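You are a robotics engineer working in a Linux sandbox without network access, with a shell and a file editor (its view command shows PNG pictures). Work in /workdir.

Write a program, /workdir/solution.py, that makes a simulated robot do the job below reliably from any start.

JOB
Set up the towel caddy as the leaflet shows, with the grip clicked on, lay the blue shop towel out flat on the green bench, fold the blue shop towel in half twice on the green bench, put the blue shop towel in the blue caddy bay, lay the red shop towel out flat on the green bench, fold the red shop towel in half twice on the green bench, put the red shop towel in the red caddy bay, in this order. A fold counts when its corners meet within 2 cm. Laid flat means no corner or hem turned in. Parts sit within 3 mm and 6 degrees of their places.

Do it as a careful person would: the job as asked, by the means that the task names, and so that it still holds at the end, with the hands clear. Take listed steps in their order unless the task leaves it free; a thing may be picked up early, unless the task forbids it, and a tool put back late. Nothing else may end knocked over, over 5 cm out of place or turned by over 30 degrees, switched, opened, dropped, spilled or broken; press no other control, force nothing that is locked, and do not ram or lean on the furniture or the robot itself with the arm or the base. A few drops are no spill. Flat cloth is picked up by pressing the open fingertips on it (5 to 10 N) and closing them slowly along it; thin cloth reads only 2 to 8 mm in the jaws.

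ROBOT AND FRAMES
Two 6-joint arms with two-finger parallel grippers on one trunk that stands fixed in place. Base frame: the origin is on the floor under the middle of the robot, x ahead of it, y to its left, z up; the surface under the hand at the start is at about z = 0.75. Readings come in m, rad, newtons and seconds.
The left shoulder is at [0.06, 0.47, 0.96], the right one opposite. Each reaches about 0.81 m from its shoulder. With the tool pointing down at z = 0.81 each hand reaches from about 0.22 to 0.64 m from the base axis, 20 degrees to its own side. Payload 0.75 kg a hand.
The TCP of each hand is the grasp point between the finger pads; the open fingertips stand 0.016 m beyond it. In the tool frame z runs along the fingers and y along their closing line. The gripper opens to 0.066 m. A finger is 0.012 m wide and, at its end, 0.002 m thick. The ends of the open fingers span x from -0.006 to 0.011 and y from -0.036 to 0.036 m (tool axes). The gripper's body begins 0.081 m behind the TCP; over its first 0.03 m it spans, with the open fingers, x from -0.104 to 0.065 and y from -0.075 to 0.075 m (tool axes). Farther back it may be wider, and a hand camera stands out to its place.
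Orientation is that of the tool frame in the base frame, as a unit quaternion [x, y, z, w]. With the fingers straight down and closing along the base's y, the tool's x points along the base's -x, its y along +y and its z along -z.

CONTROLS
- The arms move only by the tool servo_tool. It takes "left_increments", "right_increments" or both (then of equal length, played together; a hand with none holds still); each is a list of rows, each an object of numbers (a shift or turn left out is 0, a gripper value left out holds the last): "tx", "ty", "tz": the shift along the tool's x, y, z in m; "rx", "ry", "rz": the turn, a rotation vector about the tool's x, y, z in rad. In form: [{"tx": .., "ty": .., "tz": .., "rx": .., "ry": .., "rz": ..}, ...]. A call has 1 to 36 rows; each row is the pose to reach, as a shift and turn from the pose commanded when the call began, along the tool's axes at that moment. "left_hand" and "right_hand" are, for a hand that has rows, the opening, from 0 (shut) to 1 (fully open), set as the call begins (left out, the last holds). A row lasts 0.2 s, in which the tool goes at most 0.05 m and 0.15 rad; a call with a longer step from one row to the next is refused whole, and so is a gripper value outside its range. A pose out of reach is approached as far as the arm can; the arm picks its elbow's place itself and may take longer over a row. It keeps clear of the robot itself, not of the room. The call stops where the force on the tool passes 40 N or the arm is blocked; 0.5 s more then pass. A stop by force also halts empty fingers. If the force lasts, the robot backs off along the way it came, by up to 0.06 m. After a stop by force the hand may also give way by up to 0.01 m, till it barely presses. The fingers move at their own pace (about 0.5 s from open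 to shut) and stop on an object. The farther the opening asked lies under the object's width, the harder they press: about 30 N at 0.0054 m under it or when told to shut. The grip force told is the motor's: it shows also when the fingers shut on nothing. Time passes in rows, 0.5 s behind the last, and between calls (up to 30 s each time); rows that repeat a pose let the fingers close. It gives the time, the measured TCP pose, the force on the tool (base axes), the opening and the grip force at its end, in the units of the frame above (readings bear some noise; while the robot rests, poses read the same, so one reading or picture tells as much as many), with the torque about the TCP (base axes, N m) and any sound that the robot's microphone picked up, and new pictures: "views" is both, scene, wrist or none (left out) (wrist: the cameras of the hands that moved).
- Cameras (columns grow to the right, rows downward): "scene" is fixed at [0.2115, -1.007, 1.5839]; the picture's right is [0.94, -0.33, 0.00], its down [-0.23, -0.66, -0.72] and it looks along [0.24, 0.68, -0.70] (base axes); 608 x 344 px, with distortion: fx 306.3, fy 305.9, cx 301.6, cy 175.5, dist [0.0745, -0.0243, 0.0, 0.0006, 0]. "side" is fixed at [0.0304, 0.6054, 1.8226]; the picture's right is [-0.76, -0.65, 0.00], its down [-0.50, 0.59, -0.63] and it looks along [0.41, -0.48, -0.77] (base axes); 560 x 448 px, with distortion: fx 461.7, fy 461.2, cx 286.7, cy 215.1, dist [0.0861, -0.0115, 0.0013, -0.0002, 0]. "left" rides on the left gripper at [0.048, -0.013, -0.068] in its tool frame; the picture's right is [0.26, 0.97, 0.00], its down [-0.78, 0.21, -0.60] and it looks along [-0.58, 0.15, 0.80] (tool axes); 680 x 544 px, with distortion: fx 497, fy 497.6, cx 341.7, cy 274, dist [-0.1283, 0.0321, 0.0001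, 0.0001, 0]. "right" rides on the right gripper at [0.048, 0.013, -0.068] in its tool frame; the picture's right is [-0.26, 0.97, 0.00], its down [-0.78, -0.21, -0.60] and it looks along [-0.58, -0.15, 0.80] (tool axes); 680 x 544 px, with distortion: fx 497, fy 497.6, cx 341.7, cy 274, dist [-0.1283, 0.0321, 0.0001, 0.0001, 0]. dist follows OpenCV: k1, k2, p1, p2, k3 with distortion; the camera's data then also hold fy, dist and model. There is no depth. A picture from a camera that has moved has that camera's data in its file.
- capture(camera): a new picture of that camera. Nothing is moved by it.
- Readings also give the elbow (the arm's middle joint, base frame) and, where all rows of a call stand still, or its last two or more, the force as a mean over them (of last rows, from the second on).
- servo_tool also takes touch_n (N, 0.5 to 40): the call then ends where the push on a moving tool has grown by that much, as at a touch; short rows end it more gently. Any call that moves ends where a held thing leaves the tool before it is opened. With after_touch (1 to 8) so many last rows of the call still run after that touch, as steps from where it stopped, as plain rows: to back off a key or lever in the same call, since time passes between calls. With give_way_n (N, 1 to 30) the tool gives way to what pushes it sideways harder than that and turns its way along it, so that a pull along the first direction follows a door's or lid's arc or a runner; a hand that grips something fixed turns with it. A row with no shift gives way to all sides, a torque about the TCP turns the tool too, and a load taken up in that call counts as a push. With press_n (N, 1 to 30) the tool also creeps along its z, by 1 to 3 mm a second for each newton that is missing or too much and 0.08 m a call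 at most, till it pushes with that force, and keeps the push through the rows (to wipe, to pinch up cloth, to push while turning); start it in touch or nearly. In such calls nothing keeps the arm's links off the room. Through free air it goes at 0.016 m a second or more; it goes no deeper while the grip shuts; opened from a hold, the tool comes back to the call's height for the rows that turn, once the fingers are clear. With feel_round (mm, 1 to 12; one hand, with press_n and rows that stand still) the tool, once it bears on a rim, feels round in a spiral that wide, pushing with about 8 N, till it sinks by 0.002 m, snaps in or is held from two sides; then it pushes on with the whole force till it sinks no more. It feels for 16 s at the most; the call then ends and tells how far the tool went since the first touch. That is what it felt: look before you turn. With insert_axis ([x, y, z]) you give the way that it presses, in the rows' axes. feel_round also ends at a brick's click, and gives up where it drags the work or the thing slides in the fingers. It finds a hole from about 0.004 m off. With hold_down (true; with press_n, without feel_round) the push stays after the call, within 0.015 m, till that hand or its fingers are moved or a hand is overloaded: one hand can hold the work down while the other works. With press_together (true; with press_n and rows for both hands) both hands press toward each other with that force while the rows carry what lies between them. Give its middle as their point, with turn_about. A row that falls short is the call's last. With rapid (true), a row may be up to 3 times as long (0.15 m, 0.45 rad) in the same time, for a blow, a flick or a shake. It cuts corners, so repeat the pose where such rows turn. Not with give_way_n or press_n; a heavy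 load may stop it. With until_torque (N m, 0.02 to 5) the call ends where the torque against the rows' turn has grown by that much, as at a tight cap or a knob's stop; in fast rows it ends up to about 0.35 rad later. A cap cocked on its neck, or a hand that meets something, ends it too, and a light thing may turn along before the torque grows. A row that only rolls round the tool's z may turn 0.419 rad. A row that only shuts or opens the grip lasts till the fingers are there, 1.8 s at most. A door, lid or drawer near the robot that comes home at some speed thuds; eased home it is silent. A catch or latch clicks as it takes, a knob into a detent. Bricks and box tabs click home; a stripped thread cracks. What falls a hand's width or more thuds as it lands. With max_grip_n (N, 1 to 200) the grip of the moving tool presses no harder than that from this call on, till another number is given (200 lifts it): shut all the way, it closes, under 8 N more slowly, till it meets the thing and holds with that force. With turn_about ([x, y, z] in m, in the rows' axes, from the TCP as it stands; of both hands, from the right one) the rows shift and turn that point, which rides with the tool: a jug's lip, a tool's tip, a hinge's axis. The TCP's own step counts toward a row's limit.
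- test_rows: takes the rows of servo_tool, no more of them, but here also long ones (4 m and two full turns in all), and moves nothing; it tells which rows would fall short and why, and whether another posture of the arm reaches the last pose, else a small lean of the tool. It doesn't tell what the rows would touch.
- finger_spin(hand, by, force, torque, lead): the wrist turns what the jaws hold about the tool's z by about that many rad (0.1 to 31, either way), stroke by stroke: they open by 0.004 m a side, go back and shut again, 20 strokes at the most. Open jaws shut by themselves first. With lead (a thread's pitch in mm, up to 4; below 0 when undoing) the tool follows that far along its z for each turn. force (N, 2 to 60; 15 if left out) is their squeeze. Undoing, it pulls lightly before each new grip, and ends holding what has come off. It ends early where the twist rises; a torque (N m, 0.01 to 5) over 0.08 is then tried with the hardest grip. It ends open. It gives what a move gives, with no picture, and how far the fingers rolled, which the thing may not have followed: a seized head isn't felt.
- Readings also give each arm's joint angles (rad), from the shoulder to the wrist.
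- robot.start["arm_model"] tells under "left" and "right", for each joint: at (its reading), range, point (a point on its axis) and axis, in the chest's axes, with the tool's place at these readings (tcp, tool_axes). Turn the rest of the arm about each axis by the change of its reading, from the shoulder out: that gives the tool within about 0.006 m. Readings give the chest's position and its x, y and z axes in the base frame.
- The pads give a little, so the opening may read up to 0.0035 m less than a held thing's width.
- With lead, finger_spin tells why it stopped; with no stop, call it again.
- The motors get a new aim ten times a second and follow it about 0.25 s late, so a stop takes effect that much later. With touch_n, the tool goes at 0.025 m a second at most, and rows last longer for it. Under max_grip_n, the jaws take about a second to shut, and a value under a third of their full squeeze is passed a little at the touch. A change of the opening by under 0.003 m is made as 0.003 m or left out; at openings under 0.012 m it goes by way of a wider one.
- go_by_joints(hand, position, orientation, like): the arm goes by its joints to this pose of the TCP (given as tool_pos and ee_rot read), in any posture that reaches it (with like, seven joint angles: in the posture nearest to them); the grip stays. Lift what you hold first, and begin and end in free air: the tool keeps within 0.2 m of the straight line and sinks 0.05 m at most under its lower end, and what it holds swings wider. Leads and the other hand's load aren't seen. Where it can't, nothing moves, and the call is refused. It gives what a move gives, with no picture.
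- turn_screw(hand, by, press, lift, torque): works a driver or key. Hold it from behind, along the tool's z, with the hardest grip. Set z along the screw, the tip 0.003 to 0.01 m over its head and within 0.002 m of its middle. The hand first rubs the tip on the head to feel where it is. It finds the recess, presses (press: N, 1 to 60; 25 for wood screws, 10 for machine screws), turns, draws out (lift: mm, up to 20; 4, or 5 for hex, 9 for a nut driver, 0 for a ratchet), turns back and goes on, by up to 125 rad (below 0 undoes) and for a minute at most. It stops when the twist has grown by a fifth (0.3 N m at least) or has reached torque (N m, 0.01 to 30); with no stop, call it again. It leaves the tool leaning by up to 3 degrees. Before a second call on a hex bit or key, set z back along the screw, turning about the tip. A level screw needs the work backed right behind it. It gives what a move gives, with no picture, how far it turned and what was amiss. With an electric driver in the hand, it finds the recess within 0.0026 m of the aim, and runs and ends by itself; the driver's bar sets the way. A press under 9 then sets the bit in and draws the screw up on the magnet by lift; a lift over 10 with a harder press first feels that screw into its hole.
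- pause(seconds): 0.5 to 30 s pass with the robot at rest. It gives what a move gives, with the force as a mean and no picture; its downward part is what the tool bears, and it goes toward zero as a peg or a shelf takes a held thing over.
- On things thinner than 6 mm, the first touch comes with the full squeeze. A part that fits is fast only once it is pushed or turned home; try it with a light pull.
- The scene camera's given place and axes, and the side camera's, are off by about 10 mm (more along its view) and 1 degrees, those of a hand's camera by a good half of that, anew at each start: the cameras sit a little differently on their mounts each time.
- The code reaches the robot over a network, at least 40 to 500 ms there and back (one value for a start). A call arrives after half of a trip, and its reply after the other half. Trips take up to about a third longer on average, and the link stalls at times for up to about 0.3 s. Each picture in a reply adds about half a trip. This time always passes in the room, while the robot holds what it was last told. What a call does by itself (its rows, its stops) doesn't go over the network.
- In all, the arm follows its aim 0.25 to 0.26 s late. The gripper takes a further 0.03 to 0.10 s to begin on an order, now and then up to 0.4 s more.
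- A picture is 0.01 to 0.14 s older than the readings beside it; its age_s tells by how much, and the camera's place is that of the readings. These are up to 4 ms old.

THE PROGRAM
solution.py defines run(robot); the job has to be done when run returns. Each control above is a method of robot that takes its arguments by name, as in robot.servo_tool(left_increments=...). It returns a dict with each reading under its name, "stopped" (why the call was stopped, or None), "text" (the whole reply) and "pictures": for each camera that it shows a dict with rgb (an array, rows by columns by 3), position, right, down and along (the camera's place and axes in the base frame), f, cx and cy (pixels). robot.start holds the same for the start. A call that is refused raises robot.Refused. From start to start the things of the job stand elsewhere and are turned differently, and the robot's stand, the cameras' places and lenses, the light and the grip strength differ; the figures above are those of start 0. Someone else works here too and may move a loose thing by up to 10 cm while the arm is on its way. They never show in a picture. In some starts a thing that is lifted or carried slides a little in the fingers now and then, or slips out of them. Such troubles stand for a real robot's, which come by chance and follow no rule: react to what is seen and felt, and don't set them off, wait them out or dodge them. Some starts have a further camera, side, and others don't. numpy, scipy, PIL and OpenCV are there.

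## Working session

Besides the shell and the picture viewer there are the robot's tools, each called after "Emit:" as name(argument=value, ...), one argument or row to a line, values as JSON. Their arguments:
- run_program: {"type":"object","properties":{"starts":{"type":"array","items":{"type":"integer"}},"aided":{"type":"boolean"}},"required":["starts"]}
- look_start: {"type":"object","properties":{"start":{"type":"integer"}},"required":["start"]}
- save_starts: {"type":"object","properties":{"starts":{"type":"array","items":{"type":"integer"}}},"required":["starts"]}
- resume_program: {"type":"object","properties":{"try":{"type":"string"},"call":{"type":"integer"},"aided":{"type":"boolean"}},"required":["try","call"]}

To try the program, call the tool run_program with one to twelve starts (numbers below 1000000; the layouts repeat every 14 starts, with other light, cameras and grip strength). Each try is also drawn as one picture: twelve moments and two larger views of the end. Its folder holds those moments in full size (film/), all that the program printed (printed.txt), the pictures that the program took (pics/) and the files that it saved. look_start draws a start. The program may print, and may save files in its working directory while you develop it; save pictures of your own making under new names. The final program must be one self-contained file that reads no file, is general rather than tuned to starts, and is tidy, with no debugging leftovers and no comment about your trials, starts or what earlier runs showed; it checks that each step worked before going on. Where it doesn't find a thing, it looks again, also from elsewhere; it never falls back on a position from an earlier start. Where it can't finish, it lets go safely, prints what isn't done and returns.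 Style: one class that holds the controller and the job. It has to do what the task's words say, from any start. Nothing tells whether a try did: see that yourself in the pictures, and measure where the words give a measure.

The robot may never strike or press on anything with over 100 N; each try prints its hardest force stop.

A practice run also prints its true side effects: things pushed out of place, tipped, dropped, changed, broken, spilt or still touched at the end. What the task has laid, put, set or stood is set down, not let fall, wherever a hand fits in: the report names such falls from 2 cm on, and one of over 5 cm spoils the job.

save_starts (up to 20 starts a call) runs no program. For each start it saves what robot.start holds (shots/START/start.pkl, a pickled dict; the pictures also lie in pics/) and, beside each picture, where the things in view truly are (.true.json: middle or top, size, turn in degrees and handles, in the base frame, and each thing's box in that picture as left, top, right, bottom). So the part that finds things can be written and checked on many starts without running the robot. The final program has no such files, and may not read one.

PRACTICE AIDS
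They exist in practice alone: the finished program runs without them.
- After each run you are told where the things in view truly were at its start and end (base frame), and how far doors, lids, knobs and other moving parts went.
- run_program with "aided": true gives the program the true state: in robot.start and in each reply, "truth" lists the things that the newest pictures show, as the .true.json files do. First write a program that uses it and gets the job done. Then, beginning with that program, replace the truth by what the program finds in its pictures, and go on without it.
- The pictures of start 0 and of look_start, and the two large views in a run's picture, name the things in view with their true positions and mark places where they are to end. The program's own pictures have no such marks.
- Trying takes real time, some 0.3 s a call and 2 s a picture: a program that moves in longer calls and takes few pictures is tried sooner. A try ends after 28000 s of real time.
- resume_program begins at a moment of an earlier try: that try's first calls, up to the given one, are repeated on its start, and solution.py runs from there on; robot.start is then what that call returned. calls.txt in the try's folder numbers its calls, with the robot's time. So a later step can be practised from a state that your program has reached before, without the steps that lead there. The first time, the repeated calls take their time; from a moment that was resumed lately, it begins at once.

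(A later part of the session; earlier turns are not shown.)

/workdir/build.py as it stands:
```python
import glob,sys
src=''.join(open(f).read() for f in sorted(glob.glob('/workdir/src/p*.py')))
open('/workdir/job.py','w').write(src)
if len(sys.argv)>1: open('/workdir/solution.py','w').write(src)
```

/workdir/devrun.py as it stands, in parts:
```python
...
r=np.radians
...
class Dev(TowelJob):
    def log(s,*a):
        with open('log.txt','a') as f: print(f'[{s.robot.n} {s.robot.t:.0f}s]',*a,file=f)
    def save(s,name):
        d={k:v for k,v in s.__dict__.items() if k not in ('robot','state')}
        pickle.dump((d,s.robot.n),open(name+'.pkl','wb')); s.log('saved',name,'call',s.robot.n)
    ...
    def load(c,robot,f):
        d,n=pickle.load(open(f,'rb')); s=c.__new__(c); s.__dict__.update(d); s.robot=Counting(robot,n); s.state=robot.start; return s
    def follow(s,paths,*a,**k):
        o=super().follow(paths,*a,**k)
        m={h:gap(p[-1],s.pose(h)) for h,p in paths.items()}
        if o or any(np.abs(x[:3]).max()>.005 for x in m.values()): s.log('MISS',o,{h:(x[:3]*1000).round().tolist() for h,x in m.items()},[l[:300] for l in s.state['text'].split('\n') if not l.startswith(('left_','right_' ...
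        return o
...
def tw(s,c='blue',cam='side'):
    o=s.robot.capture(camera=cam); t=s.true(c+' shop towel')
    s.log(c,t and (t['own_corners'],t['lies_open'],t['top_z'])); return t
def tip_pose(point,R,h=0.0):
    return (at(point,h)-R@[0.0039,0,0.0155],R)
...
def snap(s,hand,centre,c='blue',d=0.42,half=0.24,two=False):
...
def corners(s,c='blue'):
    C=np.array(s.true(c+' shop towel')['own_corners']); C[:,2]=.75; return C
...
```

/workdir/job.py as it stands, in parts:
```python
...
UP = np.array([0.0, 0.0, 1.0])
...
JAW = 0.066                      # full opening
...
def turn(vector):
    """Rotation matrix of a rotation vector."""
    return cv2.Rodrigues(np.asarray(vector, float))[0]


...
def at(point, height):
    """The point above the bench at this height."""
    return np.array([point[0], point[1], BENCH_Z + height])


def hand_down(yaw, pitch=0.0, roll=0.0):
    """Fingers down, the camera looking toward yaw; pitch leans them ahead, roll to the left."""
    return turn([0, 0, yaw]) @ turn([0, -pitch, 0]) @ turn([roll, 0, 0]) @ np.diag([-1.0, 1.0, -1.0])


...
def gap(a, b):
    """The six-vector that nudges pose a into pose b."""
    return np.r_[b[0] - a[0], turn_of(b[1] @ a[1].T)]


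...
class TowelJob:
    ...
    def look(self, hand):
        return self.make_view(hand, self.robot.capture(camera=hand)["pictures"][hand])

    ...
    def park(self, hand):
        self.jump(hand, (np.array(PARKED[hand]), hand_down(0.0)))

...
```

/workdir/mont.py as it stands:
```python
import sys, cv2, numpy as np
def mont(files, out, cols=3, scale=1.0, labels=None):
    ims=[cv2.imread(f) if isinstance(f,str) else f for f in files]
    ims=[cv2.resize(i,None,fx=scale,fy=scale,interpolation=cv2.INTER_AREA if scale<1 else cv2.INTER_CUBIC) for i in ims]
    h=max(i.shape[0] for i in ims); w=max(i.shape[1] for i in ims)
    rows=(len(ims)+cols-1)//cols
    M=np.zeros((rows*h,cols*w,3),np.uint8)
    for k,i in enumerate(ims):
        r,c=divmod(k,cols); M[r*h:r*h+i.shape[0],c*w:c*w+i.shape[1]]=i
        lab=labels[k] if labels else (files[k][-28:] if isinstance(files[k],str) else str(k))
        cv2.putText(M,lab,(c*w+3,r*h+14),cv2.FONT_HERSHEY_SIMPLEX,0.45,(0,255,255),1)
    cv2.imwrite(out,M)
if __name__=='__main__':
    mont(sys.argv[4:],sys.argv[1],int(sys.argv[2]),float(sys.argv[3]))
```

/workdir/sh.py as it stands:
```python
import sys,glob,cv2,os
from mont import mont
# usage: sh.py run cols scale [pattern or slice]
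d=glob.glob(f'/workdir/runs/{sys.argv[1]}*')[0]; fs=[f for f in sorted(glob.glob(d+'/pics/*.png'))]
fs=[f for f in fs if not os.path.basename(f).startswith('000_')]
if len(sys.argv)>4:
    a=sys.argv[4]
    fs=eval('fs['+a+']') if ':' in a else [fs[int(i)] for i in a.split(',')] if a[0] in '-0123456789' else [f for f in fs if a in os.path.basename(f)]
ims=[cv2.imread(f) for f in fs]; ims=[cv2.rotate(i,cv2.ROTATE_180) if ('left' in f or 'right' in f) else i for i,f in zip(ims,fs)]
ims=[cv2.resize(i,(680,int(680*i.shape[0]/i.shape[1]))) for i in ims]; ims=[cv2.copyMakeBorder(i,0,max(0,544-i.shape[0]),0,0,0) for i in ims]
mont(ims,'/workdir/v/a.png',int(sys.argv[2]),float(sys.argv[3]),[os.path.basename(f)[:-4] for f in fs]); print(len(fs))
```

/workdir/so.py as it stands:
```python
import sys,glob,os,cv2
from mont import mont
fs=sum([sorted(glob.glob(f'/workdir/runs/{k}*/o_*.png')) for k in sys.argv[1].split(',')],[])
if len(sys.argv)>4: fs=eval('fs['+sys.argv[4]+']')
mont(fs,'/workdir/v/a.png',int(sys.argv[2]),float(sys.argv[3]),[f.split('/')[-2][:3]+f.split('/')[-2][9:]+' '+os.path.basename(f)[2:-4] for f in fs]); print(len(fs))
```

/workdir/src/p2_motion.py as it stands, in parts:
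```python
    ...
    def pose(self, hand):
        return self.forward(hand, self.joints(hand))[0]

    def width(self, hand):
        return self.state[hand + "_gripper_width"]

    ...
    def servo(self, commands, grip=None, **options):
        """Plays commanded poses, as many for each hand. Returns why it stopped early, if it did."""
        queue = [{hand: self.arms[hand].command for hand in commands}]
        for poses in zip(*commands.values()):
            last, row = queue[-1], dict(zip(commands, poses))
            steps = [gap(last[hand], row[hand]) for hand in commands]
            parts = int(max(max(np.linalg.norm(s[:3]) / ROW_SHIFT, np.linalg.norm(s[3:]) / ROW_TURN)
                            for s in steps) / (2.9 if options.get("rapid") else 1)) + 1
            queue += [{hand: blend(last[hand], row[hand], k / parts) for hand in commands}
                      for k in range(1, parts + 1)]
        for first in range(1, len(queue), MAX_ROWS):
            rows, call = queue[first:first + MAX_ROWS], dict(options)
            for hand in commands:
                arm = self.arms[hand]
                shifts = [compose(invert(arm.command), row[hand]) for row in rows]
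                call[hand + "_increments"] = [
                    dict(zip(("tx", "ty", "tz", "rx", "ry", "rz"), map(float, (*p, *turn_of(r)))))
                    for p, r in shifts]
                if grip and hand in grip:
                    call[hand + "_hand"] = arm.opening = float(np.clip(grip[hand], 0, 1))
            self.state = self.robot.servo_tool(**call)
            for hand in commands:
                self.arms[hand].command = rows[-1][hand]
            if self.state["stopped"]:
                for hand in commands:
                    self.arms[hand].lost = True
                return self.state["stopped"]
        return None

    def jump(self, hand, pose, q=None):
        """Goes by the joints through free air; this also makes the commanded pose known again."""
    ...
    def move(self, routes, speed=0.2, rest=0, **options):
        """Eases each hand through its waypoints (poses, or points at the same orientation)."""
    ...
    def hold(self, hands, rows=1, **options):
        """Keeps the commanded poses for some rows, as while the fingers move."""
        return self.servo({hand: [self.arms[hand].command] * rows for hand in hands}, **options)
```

Emit:
run_program(
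  starts=[0],
  aided=true,
)

```text
start 0: the program ran to its end; ended at 29 s after 74 calls; force stops 0; side effects: none; picture: runs/017_start0/film.png
truly, at the start (base frame, m): towel caddy middle [0.417, -0.388, 0.772], turned -86.0 degrees; caddy divider middle [0.607, -0.374, 0.792], turned -86.0 degrees; blue name clip middle [0.28, -0.398, 0.776], turned -86.0 degrees; red name clip middle [0.375, -0.391, 0.776], turned -86.0 degrees; divider grip middle [0.467, -0.384, 0.769], turned -86.0 degrees; blue shop towel middle [0.297, 0.231, 0.768], its own corners [[0.32, 0.31, 0.751], [0.263, 0.245, 0.751], [0.245, 0.111, 0.751], [0.38, 0.222, 0.751]], 24% lying open; green bench top [0.52, -0.05, 0.75], turned -90.0 degrees; blue caddy bay top [0.318, -0.395, 0.756], turned -86.0 degrees; red shop towel middle [0.499, 0.257, 0.767], its own corners [[0.396, 0.22, 0.752], [0.456, 0.223, 0.751], [0.594, 0.3, 0.751], [0.478, 0.359, 0.751]], 28% lying open; red caddy bay top [0.511, -0.381, 0.756], turned -86.0 degrees
truly, at the end (base frame, m): towel caddy middle [0.417, -0.388, 0.772], turned -86.0 degrees; caddy divider middle [0.607, -0.374, 0.792], turned -86.0 degrees; blue name clip middle [0.28, -0.398, 0.776], turned -86.0 degrees; red name clip middle [0.375, -0.391, 0.776], turned -86.0 degrees; divider grip middle [0.467, -0.384, 0.769], turned -86.0 degrees; blue shop towel middle [0.297, 0.231, 0.768], its own corners [[0.32, 0.31, 0.751], [0.263, 0.245, 0.751], [0.245, 0.111, 0.751], [0.38, 0.222, 0.751]], 24% lying open; green bench top [0.52, -0.05, 0.75], turned -90.0 degrees; blue caddy bay top [0.318, -0.395, 0.756], turned -86.0 degrees; red shop towel middle [0.499, 0.257, 0.767], its own corners [[0.396, 0.22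, 0.752], [0.456, 0.223, 0.751], [0.594, 0.3, 0.751], [0.478, 0.359, 0.751]], 28% lying open; red caddy bay top [0.511, -0.381, 0.756], turned -86.0 degrees; mug middle [0.39, -0.77, 0.972], turned -120.0 degrees; mug middle [0.57, -0.75, 0.972], turned -160.0 degrees
```

```bash
cd /workdir && cut -c1-700 runs/017*/log.txt
```

```text
[2 4s] left hand would fall short: row 14, 15, 16, 17, 18, 19, 20, 21, 22, 23, 24, 25, 26, 27, 28, 29, 30, 31, 32 (row 14: the arm would meet the robot's body; short by 0.013 m and 0.0 rad; no clear posture reaches the last pose from here)
[2 4s] left 0.12 0.77 ['0.19b', '0.23b', '0.23b', '0.27b', '0.26b', '0.18b', '0.21b', '0.36?']
[2 4s] left 0.12 0.85 ['0.08b', '0.09b', '0.09b', '0.20b', '0.15b', '0.08b', '0.14b', '0.36?']
[2 4s] left 0.12 1.0 ['0.01?', '0.01?', '0.08?', '0.01?', '0.01?', '0.01?', '0.01?', '0.36?']
[2 4s] left 0.3 0.77 ['0.19b', '0.23b', '0.23b', '0.34?', '0.26b', '0.18b', '0.21b', '0.36?']
[2 4s] left 0.3 0.85 ['0.15b', '0.17b', '0.17b', '0.20b', '0.17b', '0.14b', '0.14b', '0.36?']
[2 4s] left 0.3 1.0 ['0.01?', '0.01?', '0.07?', '0.01?', '0.01?', '0.01?', '0.01?', '0.36?']
[2 4s] right -0.39 0.77 ['0.19b', '0.23b', '0.23b', '0.34?', '0.26b', '0.18b', '0.21b', '0.22b']
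[2 4s] right -0.39 0.85 ['0.18b', '0.20b', '0.20b', '0.22?', '0.20b', '0.17b', '0.18b', '0.20b']
[2 4s] right -0.39 1.0 ['0.01?', '0.06?', '0.01?', '0.14?', '0.10b', '0.01?', '0.01?', '0.01?']
```

```bash
cd /workdir && python3 - <<'EOF'
p='src/p2_motion.py'; s=open(p).read()
s=s.replace('''            if self.state["stopped"]:
                for hand in commands:
                    self.arms[hand].lost = True
                return self.state["stopped"]
''','''            stopped = self.state["stopped"] or ("out of reach" if "out of reach" in self.state["text"] else None)
            if stopped:
                for hand in commands:
                    self.arms[hand].lost = True
                return stopped
''')
open(p,'w').write(s)
EOF
python3 build.py
cat >> devrun.py <<'EOF'
def scoop(s,h,edge_pt,n,R0,w=0.036,out=0.008,tilt=0,force=4,steps=4,still=1.0,log=True):
    """edge_pt on the hem, n inward. R0 vertical hand with tool y along +-n. tilt>0: fingers point inward."""
    R=turn(np.cross(n,UP)*r(tilt))@R0; y=R[:,1]*np.sign(R[:,1]@n)
    def at_width(wk):
        outer=at(edge_pt,0)+n*(-out+(w-wk)*(0.5+0.5*still)*np.cos(r(tilt)))
        return (outer+y*wk/2-R@[.0039,0,.0155]+UP*.002*np.sin(r(tilt)),R)
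    P=at_width(w); s.jump(h,(P[0]+.08*UP,R)); s.move({h:(P[0]+0.03*UP,R)},grip={h:w/JAW})
    s.follow({h:[(P[0]+z*UP,R) for z in (0.018,0.008,0.002,0,0,0)]},forces={h:np.outer([0,0,0,.4,.8,1],-force*UP)})
    s.log('pressed',gap(P,s.pose(h))[:3]*1000)
    if log: s.look(h)
    for wk in np.linspace(w,0.006,steps+1)[1:]:
        P=at_width(wk); s.follow({h:[P]},forces={h:-force*UP},grip={h:wk/JAW if wk>.0061 else 0},max_grip_n=30)
        if log and wk<w*.6 and wk>.0061: s.look(h)
    s.log('shut',gap(P,s.pose(h))[:3]*1000,s.width(h),s.state[h+'_gripper_force'])
    if log: s.look(h)
    return P
EOF
cat > solution.py <<'EOF'
import sys; sys.path.insert(0,'/workdir')
from devrun import *
@guarded
def run(robot):
    s=Dev.load(robot,'/workdir/runs/015_start0/fold1.pkl'); tw(s); C=corners(s)
    X=np.array([1.,0,0]); Y=np.array([0,1.,0])
    x=(C[:,0].mean()+.055)
    for h,y,n,kw in (('right',C[1:3,1].min(),Y,dict(still=1)),('left',C[[0,3],1].max(),-Y,dict(tilt=30,still=1))):
        P=scoop(s,h,np.array([x,y,0]),n,hand_down(0),**kw)
        s.move({h:[P[0]+.03*UP+.02*n,P[0]+.07*UP+.06*n]},speed=.1); s.log(s.width(h)); tw(s); s.look(h)
        s.move({h:[P[0]+.03*UP+.02*n,P[0]+.005*UP]},speed=.1); s.hold([h],2,grip={h:.4}); s.move({h:[P[0]+.01*UP-.02*n,P[0]+.1*UP-.02*n]}); s.park(h)
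    tw(s)
EOF
python3 dry.py "[[.26,.137,.75],[.279,-.135,.75],[.272,-.143,.75],[.255,.13,.75]]"
```

```text
dry done 36.6
```

Emit:
resume_program(
  try="015_start0",
  call=103,
  aided=true,
)

```text
start 0: the program ran to its end; ended at 238 s after 40 calls; force stops 2, the hardest at 40 N; side effects: none; picture: runs/018_start0/film.png
truly, at the start (base frame, m): towel caddy middle [0.417, -0.388, 0.772], turned -86.0 degrees; caddy divider middle [0.607, -0.374, 0.792], turned -86.0 degrees; blue name clip middle [0.28, -0.398, 0.776], turned -86.0 degrees; red name clip middle [0.375, -0.391, 0.776], turned -86.0 degrees; divider grip middle [0.467, -0.384, 0.769], turned -86.0 degrees; blue shop towel middle [0.297, 0.231, 0.768], its own corners [[0.32, 0.31, 0.751], [0.263, 0.245, 0.751], [0.245, 0.111, 0.751], [0.38, 0.222, 0.751]], 24% lying open; green bench top [0.52, -0.05, 0.75], turned -90.0 degrees; blue caddy bay top [0.318, -0.395, 0.756], turned -86.0 degrees; red shop towel middle [0.499, 0.257, 0.767], its own corners [[0.396, 0.22, 0.752], [0.456, 0.223, 0.751], [0.594, 0.3, 0.751], [0.478, 0.359, 0.751]], 28% lying open; red caddy bay top [0.511, -0.381, 0.756], turned -86.0 degrees
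truly, at the end (base frame, m): towel caddy middle [0.417, -0.388, 0.772], turned -86.0 degrees; caddy divider middle [0.607, -0.374, 0.792], turned -86.0 degrees; blue name clip middle [0.28, -0.398, 0.776], turned -86.0 degrees; red name clip middle [0.375, -0.391, 0.776], turned -86.0 degrees; divider grip middle [0.467, -0.384, 0.769], turned -86.0 degrees; blue shop towel middle [0.326, -0.025, 0.754], its own corners [[0.258, 0.111, 0.758], [0.285, -0.157, 0.773], [0.278, -0.169, 0.761], [0.256, 0.107, 0.751]], 49% lying open; green bench top [0.52, -0.05, 0.75], turned -90.0 degrees; blue caddy bay top [0.318, -0.395, 0.756], turned -86.0 degrees; red shop towel middle [0.499, 0.257, 0.767], its own corners [[0.396, 0.22, 0.752], [0.456, 0.223, 0.751], [0.594, 0.3, 0.751], [0.478, 0.359, 0.751]], 28% lying open; red caddy bay top [0.511, -0.381, 0.756], turned -86.0 degrees; mug middle [0.39, -0.77, 0.972], turned -120.0 degrees; mug middle [0.57, -0.75, 0.972], turned -160.0 degrees
```

```bash
cd /workdir; cut -c1-400 runs/018*/log.txt; python3 sh.py 018 5 0.45 t.png
```

```text
[104 0s] blue ([[0.26, 0.137, 0.759], [0.279, -0.135, 0.772], [0.272, -0.143, 0.755], [0.255, 0.13, 0.751]], 0.49, 0.772)
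[107 193s] pressed [1.0913 0.9909 1.6897]
[114 200s] shut [ 2.2227 -0.6995  2.2448] 0.0025 12.7
[116 203s] 0.0024
[117 203s] blue ([[0.257, 0.134, 0.758], [0.281, -0.062, 0.835], [0.281, -0.08, 0.831], [0.255, 0.129, 0.751]], 0.4, 0.835)
[125 217s] pressed [-1.2204  1.4257 -1.8082]
[127 219s] MISS None {'left': [-1.0, 5.0, -1.0]} ["left joints allow a turn about the tool's z of: [2.793, -3.316]"]
[128 220s] MISS None {'left': [-1.0, 7.0, -1.0]} ["left joints allow a turn about the tool's z of: [2.793, -3.316]"]
[130 222s] MISS stopped in row 1 (left hand): the force on the tool passed its limit at 40 N (the readings are from after the stop); the commanded pose is now the measured one {'left': [0.0, 7.0, -1.0]} ["left joints allow a turn about the tool's z of: [2.793, -3.316]", 'stops so far: 1, the hardest at 40 N', 'stopped in row 1 (left hand): the force on the tool passed its limit at 40 N (the readin
[133 225s] MISS stopped in row 1 (left hand): the force on the tool passed its limit at 40 N (the readings are from after the stop); the commanded pose is now the measured one {'left': [-0.0, 1.0, 0.0]} ["left joints allow a turn about the tool's z of: [2.793, -3.316]", 'stops so far: 2, the hardest at 40 N', 'stopped in row 1 (left hand): the force on the tool passed its limit at 40 N (the readin
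[133 225s] shut [-0.1594  1.1216  0.48  ] 0.0129 0.0
[136 229s] 0.014
[137 229s] blue ([[0.258, 0.111, 0.758], [0.285, -0.157, 0.773], [0.278, -0.169, 0.761], [0.256, 0.107, 0.751]], 0.49, 0.773)
[143 238s] blue ([[0.258, 0.111, 0.758], [0.285, -0.157, 0.773], [0.278, -0.169, 0.761], [0.256, 0.107, 0.751]], 0.49, 0.773)
11
```

View /workdir/v/a.png

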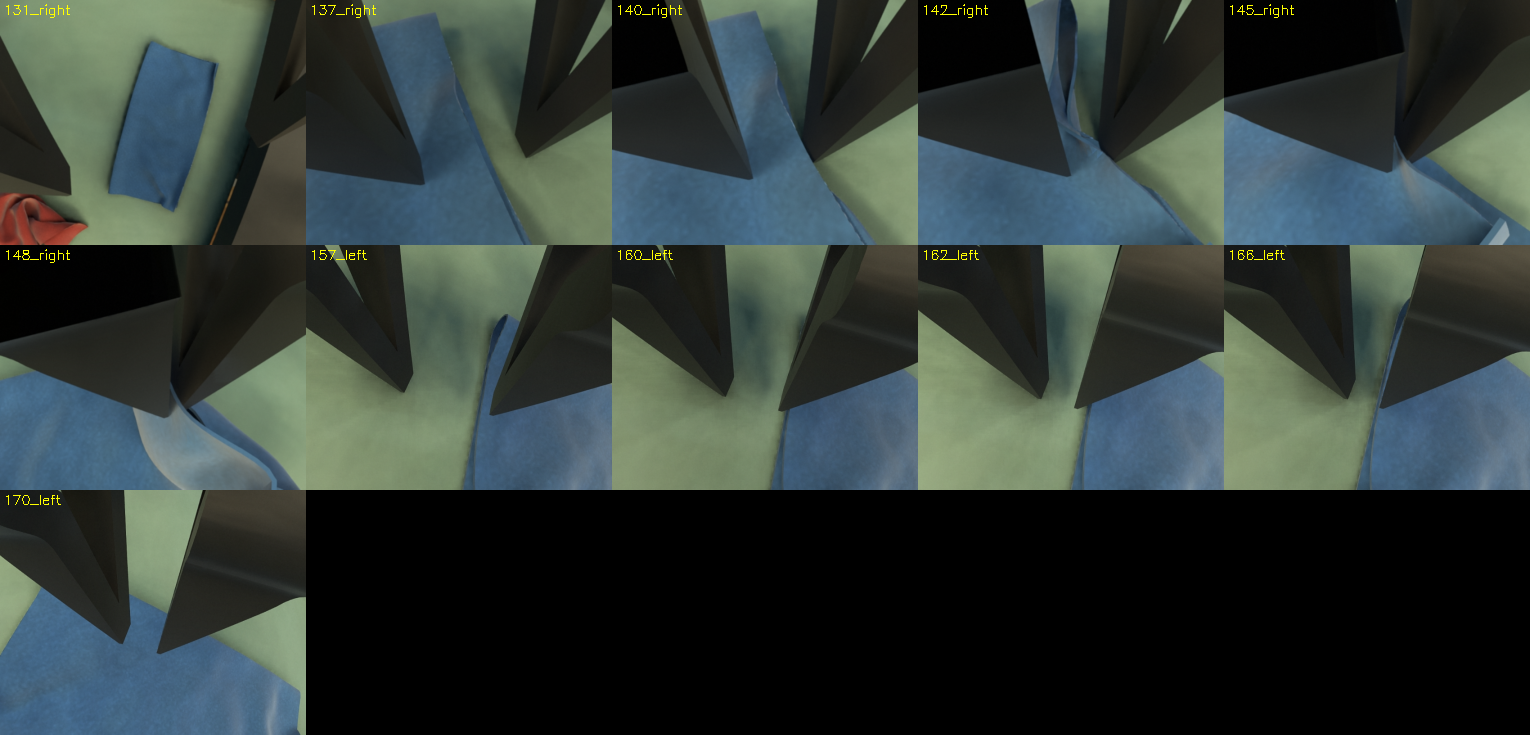

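```bash
cd /workdir
cat >> devrun.py <<'EOF'
def tip_of(P): return P[0]+P[1]@[.0039,0,.0155]
def arc(P,d,D,lean=0,end=.008,pitch=0):
    out=[]
    for f,hh in ((.1,.11),(.3,.29),(.5,.40),(.7,.31),(.87,.16),(.97,.05),(1,0)):
        R=turn(np.cross(UP,d)*r(lean)*max(0,2*f-1))@P[1]@turn([0,-r(pitch)*min(1,2*f),0])
        out.append(tip_pose(tip_of(P)+d*D*f,R,hh*D+end*f))
    return out
EOF
cat > solution.py <<'EOF'
import sys; sys.path.insert(0,'/workdir')
from devrun import *
@guarded
def run(robot):
    s=Dev.load(robot,'/workdir/runs/015_start0/fold1.pkl'); tw(s); C=corners(s)
    X=np.array([1.,0,0]); Y=np.array([0,1.,0]); h='right'
    x=(C[:,0].mean()+.06); yr=C[1:3,1].min(); yl=C[[0,3],1].mean()
    P=scoop(s,h,np.array([x,yr,0]),Y,hand_down(0),steps=3,log=False)
    A=arc(P,Y,yl-.018-tip_of(P)[1],lean=-18,end=.014,pitch=15)
    s.move({h:A},speed=.12); s.log(s.width(h)); s.look(h); tw(s)
    s.hold([h],2,grip={h:.7}); s.look(h); s.move({h:s.pose(h)[0]+[0,-.01,.1]}); s.hold([h],1,grip={h:1})
    snap(s,h,[.34,0.05],half=.15,d=.3); s.save('fold2'); C=corners(s)
    ys=C[:,1].mean()-.133
    P=scoop(s,h,np.array([C[:,0].mean()+.065,ys,0]),Y,hand_down(0),w=.044,steps=3)
    T=tip_of(P); s.move({h:[P[0]+[0,0.02,.04],P[0]+[0,.05,.12],P[0]+[0,.03,.17]]},speed=.12); s.log(s.width(h)); tw(s); s.look(h)
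    s.jump('left',(np.array([.42,.25,.88]),hand_down(r(-100),r(35)))); s.look('left'); s.park('left')
    s.move({h:[P[0]+[0,-.0,.14],P[0]+[0,-.06,.10],P[0]+[0,-.13,.04],P[0]+[0,-.17,.012]]},speed=.12); tw(s)
    s.hold([h],2,grip={h:.7}); s.move({h:s.pose(h)[0]+[0,0,.1]}); s.hold([h],1,grip={h:1})
    snap(s,h,[.34,-.1],half=.15,d=.3)
EOF
python3 dry.py "[[.26,.137,.75],[.279,-.135,.75],[.272,-.143,.75],[.255,.13,.75]]"
```

```text
dry done 42.0
```

Emit:
resume_program(
  try="015_start0",
  call=103,
  aided=true,
)

```text
start 0: the program ran to its end; ended at 246 s after 39 calls; force stops 0; side effects: none; picture: runs/019_start0/film.png
truly, at the start (base frame, m): towel caddy middle [0.417, -0.388, 0.772], turned -86.0 degrees; caddy divider middle [0.607, -0.374, 0.792], turned -86.0 degrees; blue name clip middle [0.28, -0.398, 0.776], turned -86.0 degrees; red name clip middle [0.375, -0.391, 0.776], turned -86.0 degrees; divider grip middle [0.467, -0.384, 0.769], turned -86.0 degrees; blue shop towel middle [0.297, 0.231, 0.768], its own corners [[0.32, 0.31, 0.751], [0.263, 0.245, 0.751], [0.245, 0.111, 0.751], [0.38, 0.222, 0.751]], 24% lying open; green bench top [0.52, -0.05, 0.75], turned -90.0 degrees; blue caddy bay top [0.318, -0.395, 0.756], turned -86.0 degrees; red shop towel middle [0.499, 0.257, 0.767], its own corners [[0.396, 0.22, 0.752], [0.456, 0.223, 0.751], [0.594, 0.3, 0.751], [0.478, 0.359, 0.751]], 28% lying open; red caddy bay top [0.511, -0.381, 0.756], turned -86.0 degrees
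truly, at the end (base frame, m): towel caddy middle [0.417, -0.388, 0.772], turned -86.0 degrees; caddy divider middle [0.607, -0.374, 0.792], turned -86.0 degrees; blue name clip middle [0.28, -0.398, 0.776], turned -86.0 degrees; red name clip middle [0.375, -0.391, 0.776], turned -86.0 degrees; divider grip middle [0.467, -0.384, 0.769], turned -86.0 degrees; blue shop towel middle [0.343, -0.1, 0.757], its own corners [[0.343, 0.025, 0.755], [0.388, -0.01, 0.753], [0.221, -0.15, 0.752], [0.299, -0.024, 0.751]], 37% lying open; green bench top [0.52, -0.05, 0.75], turned -90.0 degrees; blue caddy bay top [0.318, -0.395, 0.756], turned -86.0 degrees; red shop towel middle [0.499, 0.257, 0.767], its own corners [[0.396, 0.22, 0.752], [0.456, 0.223, 0.751], [0.594, 0.3, 0.751], [0.478, 0.359, 0.751]], 28% lying open; red caddy bay top [0.511, -0.381, 0.756], turned -86.0 degrees
```

```bash
cd /workdir; cut -c1-300 runs/019*/log.txt; python3 so.py 019 2 0.8; cp v/a.png v/b.png; python3 sh.py 019 5 0.45 t.png
```

```text
[104 0s] blue ([[0.26, 0.137, 0.759], [0.279, -0.135, 0.772], [0.272, -0.143, 0.755], [0.255, 0.13, 0.751]], 0.49, 0.772)
[107 193s] pressed [0.2639 0.726  1.8121]
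[109 196s] MISS stopped in row 1 (right hand): the held thing left the tool; the commanded pose is now the measured one {'right': [2.0, -1.0, 2.0]} ["right joints allow a turn about the tool's z of: [2.094, -4.014]", 'stopped in row 1 (right hand): the held thing left the tool; the commanded pose is
[111 200s] shut [ 2.3999 -0.8416  1.9854] 0.0016 30.0
[112 203s] 0.0016
[114 203s] blue ([[0.255, 0.133, 0.755], [0.319, 0.1, 0.754], [0.228, -0.02, 0.751], [0.255, 0.128, 0.751]], 0.32, 0.786)
[120 212s] blue [[0.255, 0.133, 0.755], [0.32, 0.099, 0.753], [0.222, -0.018, 0.751], [0.255, 0.128, 0.751]] 0.33 0.781
[120 212s] saved fold2 call 120
[123 218s] pressed [-0.9602 -0.0386  1.2613]
[128 224s] shut [1.9856 0.2353 1.449 ] 0.0031 3.8
[130 228s] 0.0019
[131 228s] blue ([[0.316, 0.064, 0.753], [0.369, 0.037, 0.761], [0.237, 0.039, 0.862], [0.29, 0.013, 0.751]], 0.12, 0.928)
[137 238s] blue ([[0.343, 0.025, 0.755], [0.389, -0.011, 0.753], [0.227, -0.138, 0.751], [0.299, -0.024, 0.751]], 0.36, 0.787)
[142 245s] blue [[0.343, 0.025, 0.755], [0.388, -0.01, 0.753], [0.221, -0.15, 0.752], [0.299, -0.024, 0.751]] 0.37 0.786
2
10
```

View /workdir/v/a.png

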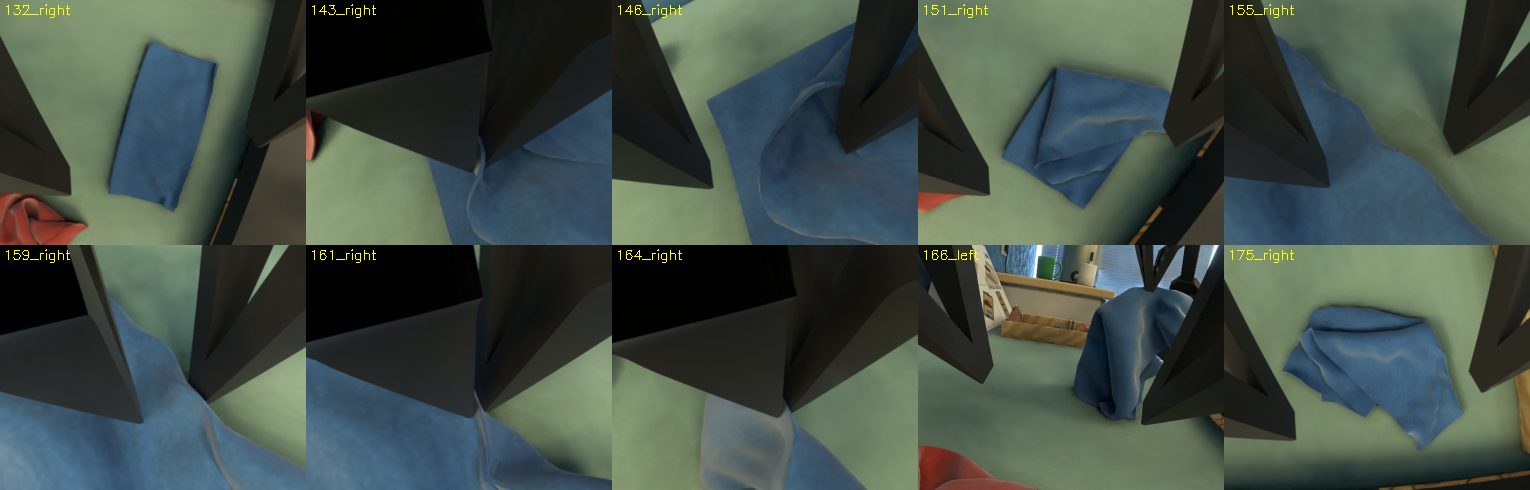

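```bash
cd /workdir; ls; wc -l src/*.py devrun.py dev.py solution.py
```

```text
__pycache__
base.py
build.py
cal.pkl
cal2.pkl
dev.py
devrun.py
dry.py
fits.pkl
job.py
mont.py
pics
pri.pkl
runs
sh.py
shots
so.py
solution.py
src
start0
t1.py
t10.py
t11.py
t12.py
t2.py
t3.py
t4.py
t5.py
t6.py
t7.py
t8.py
t9.py
v
vis.py
  106 src/p0_head.py
   74 src/p1_init.py
  183 src/p2_motion.py
  170 src/p3_vision.py
  114 src/p4_calib.py
  106 devrun.py
   33 dev.py
   19 solution.py
  805 total
```

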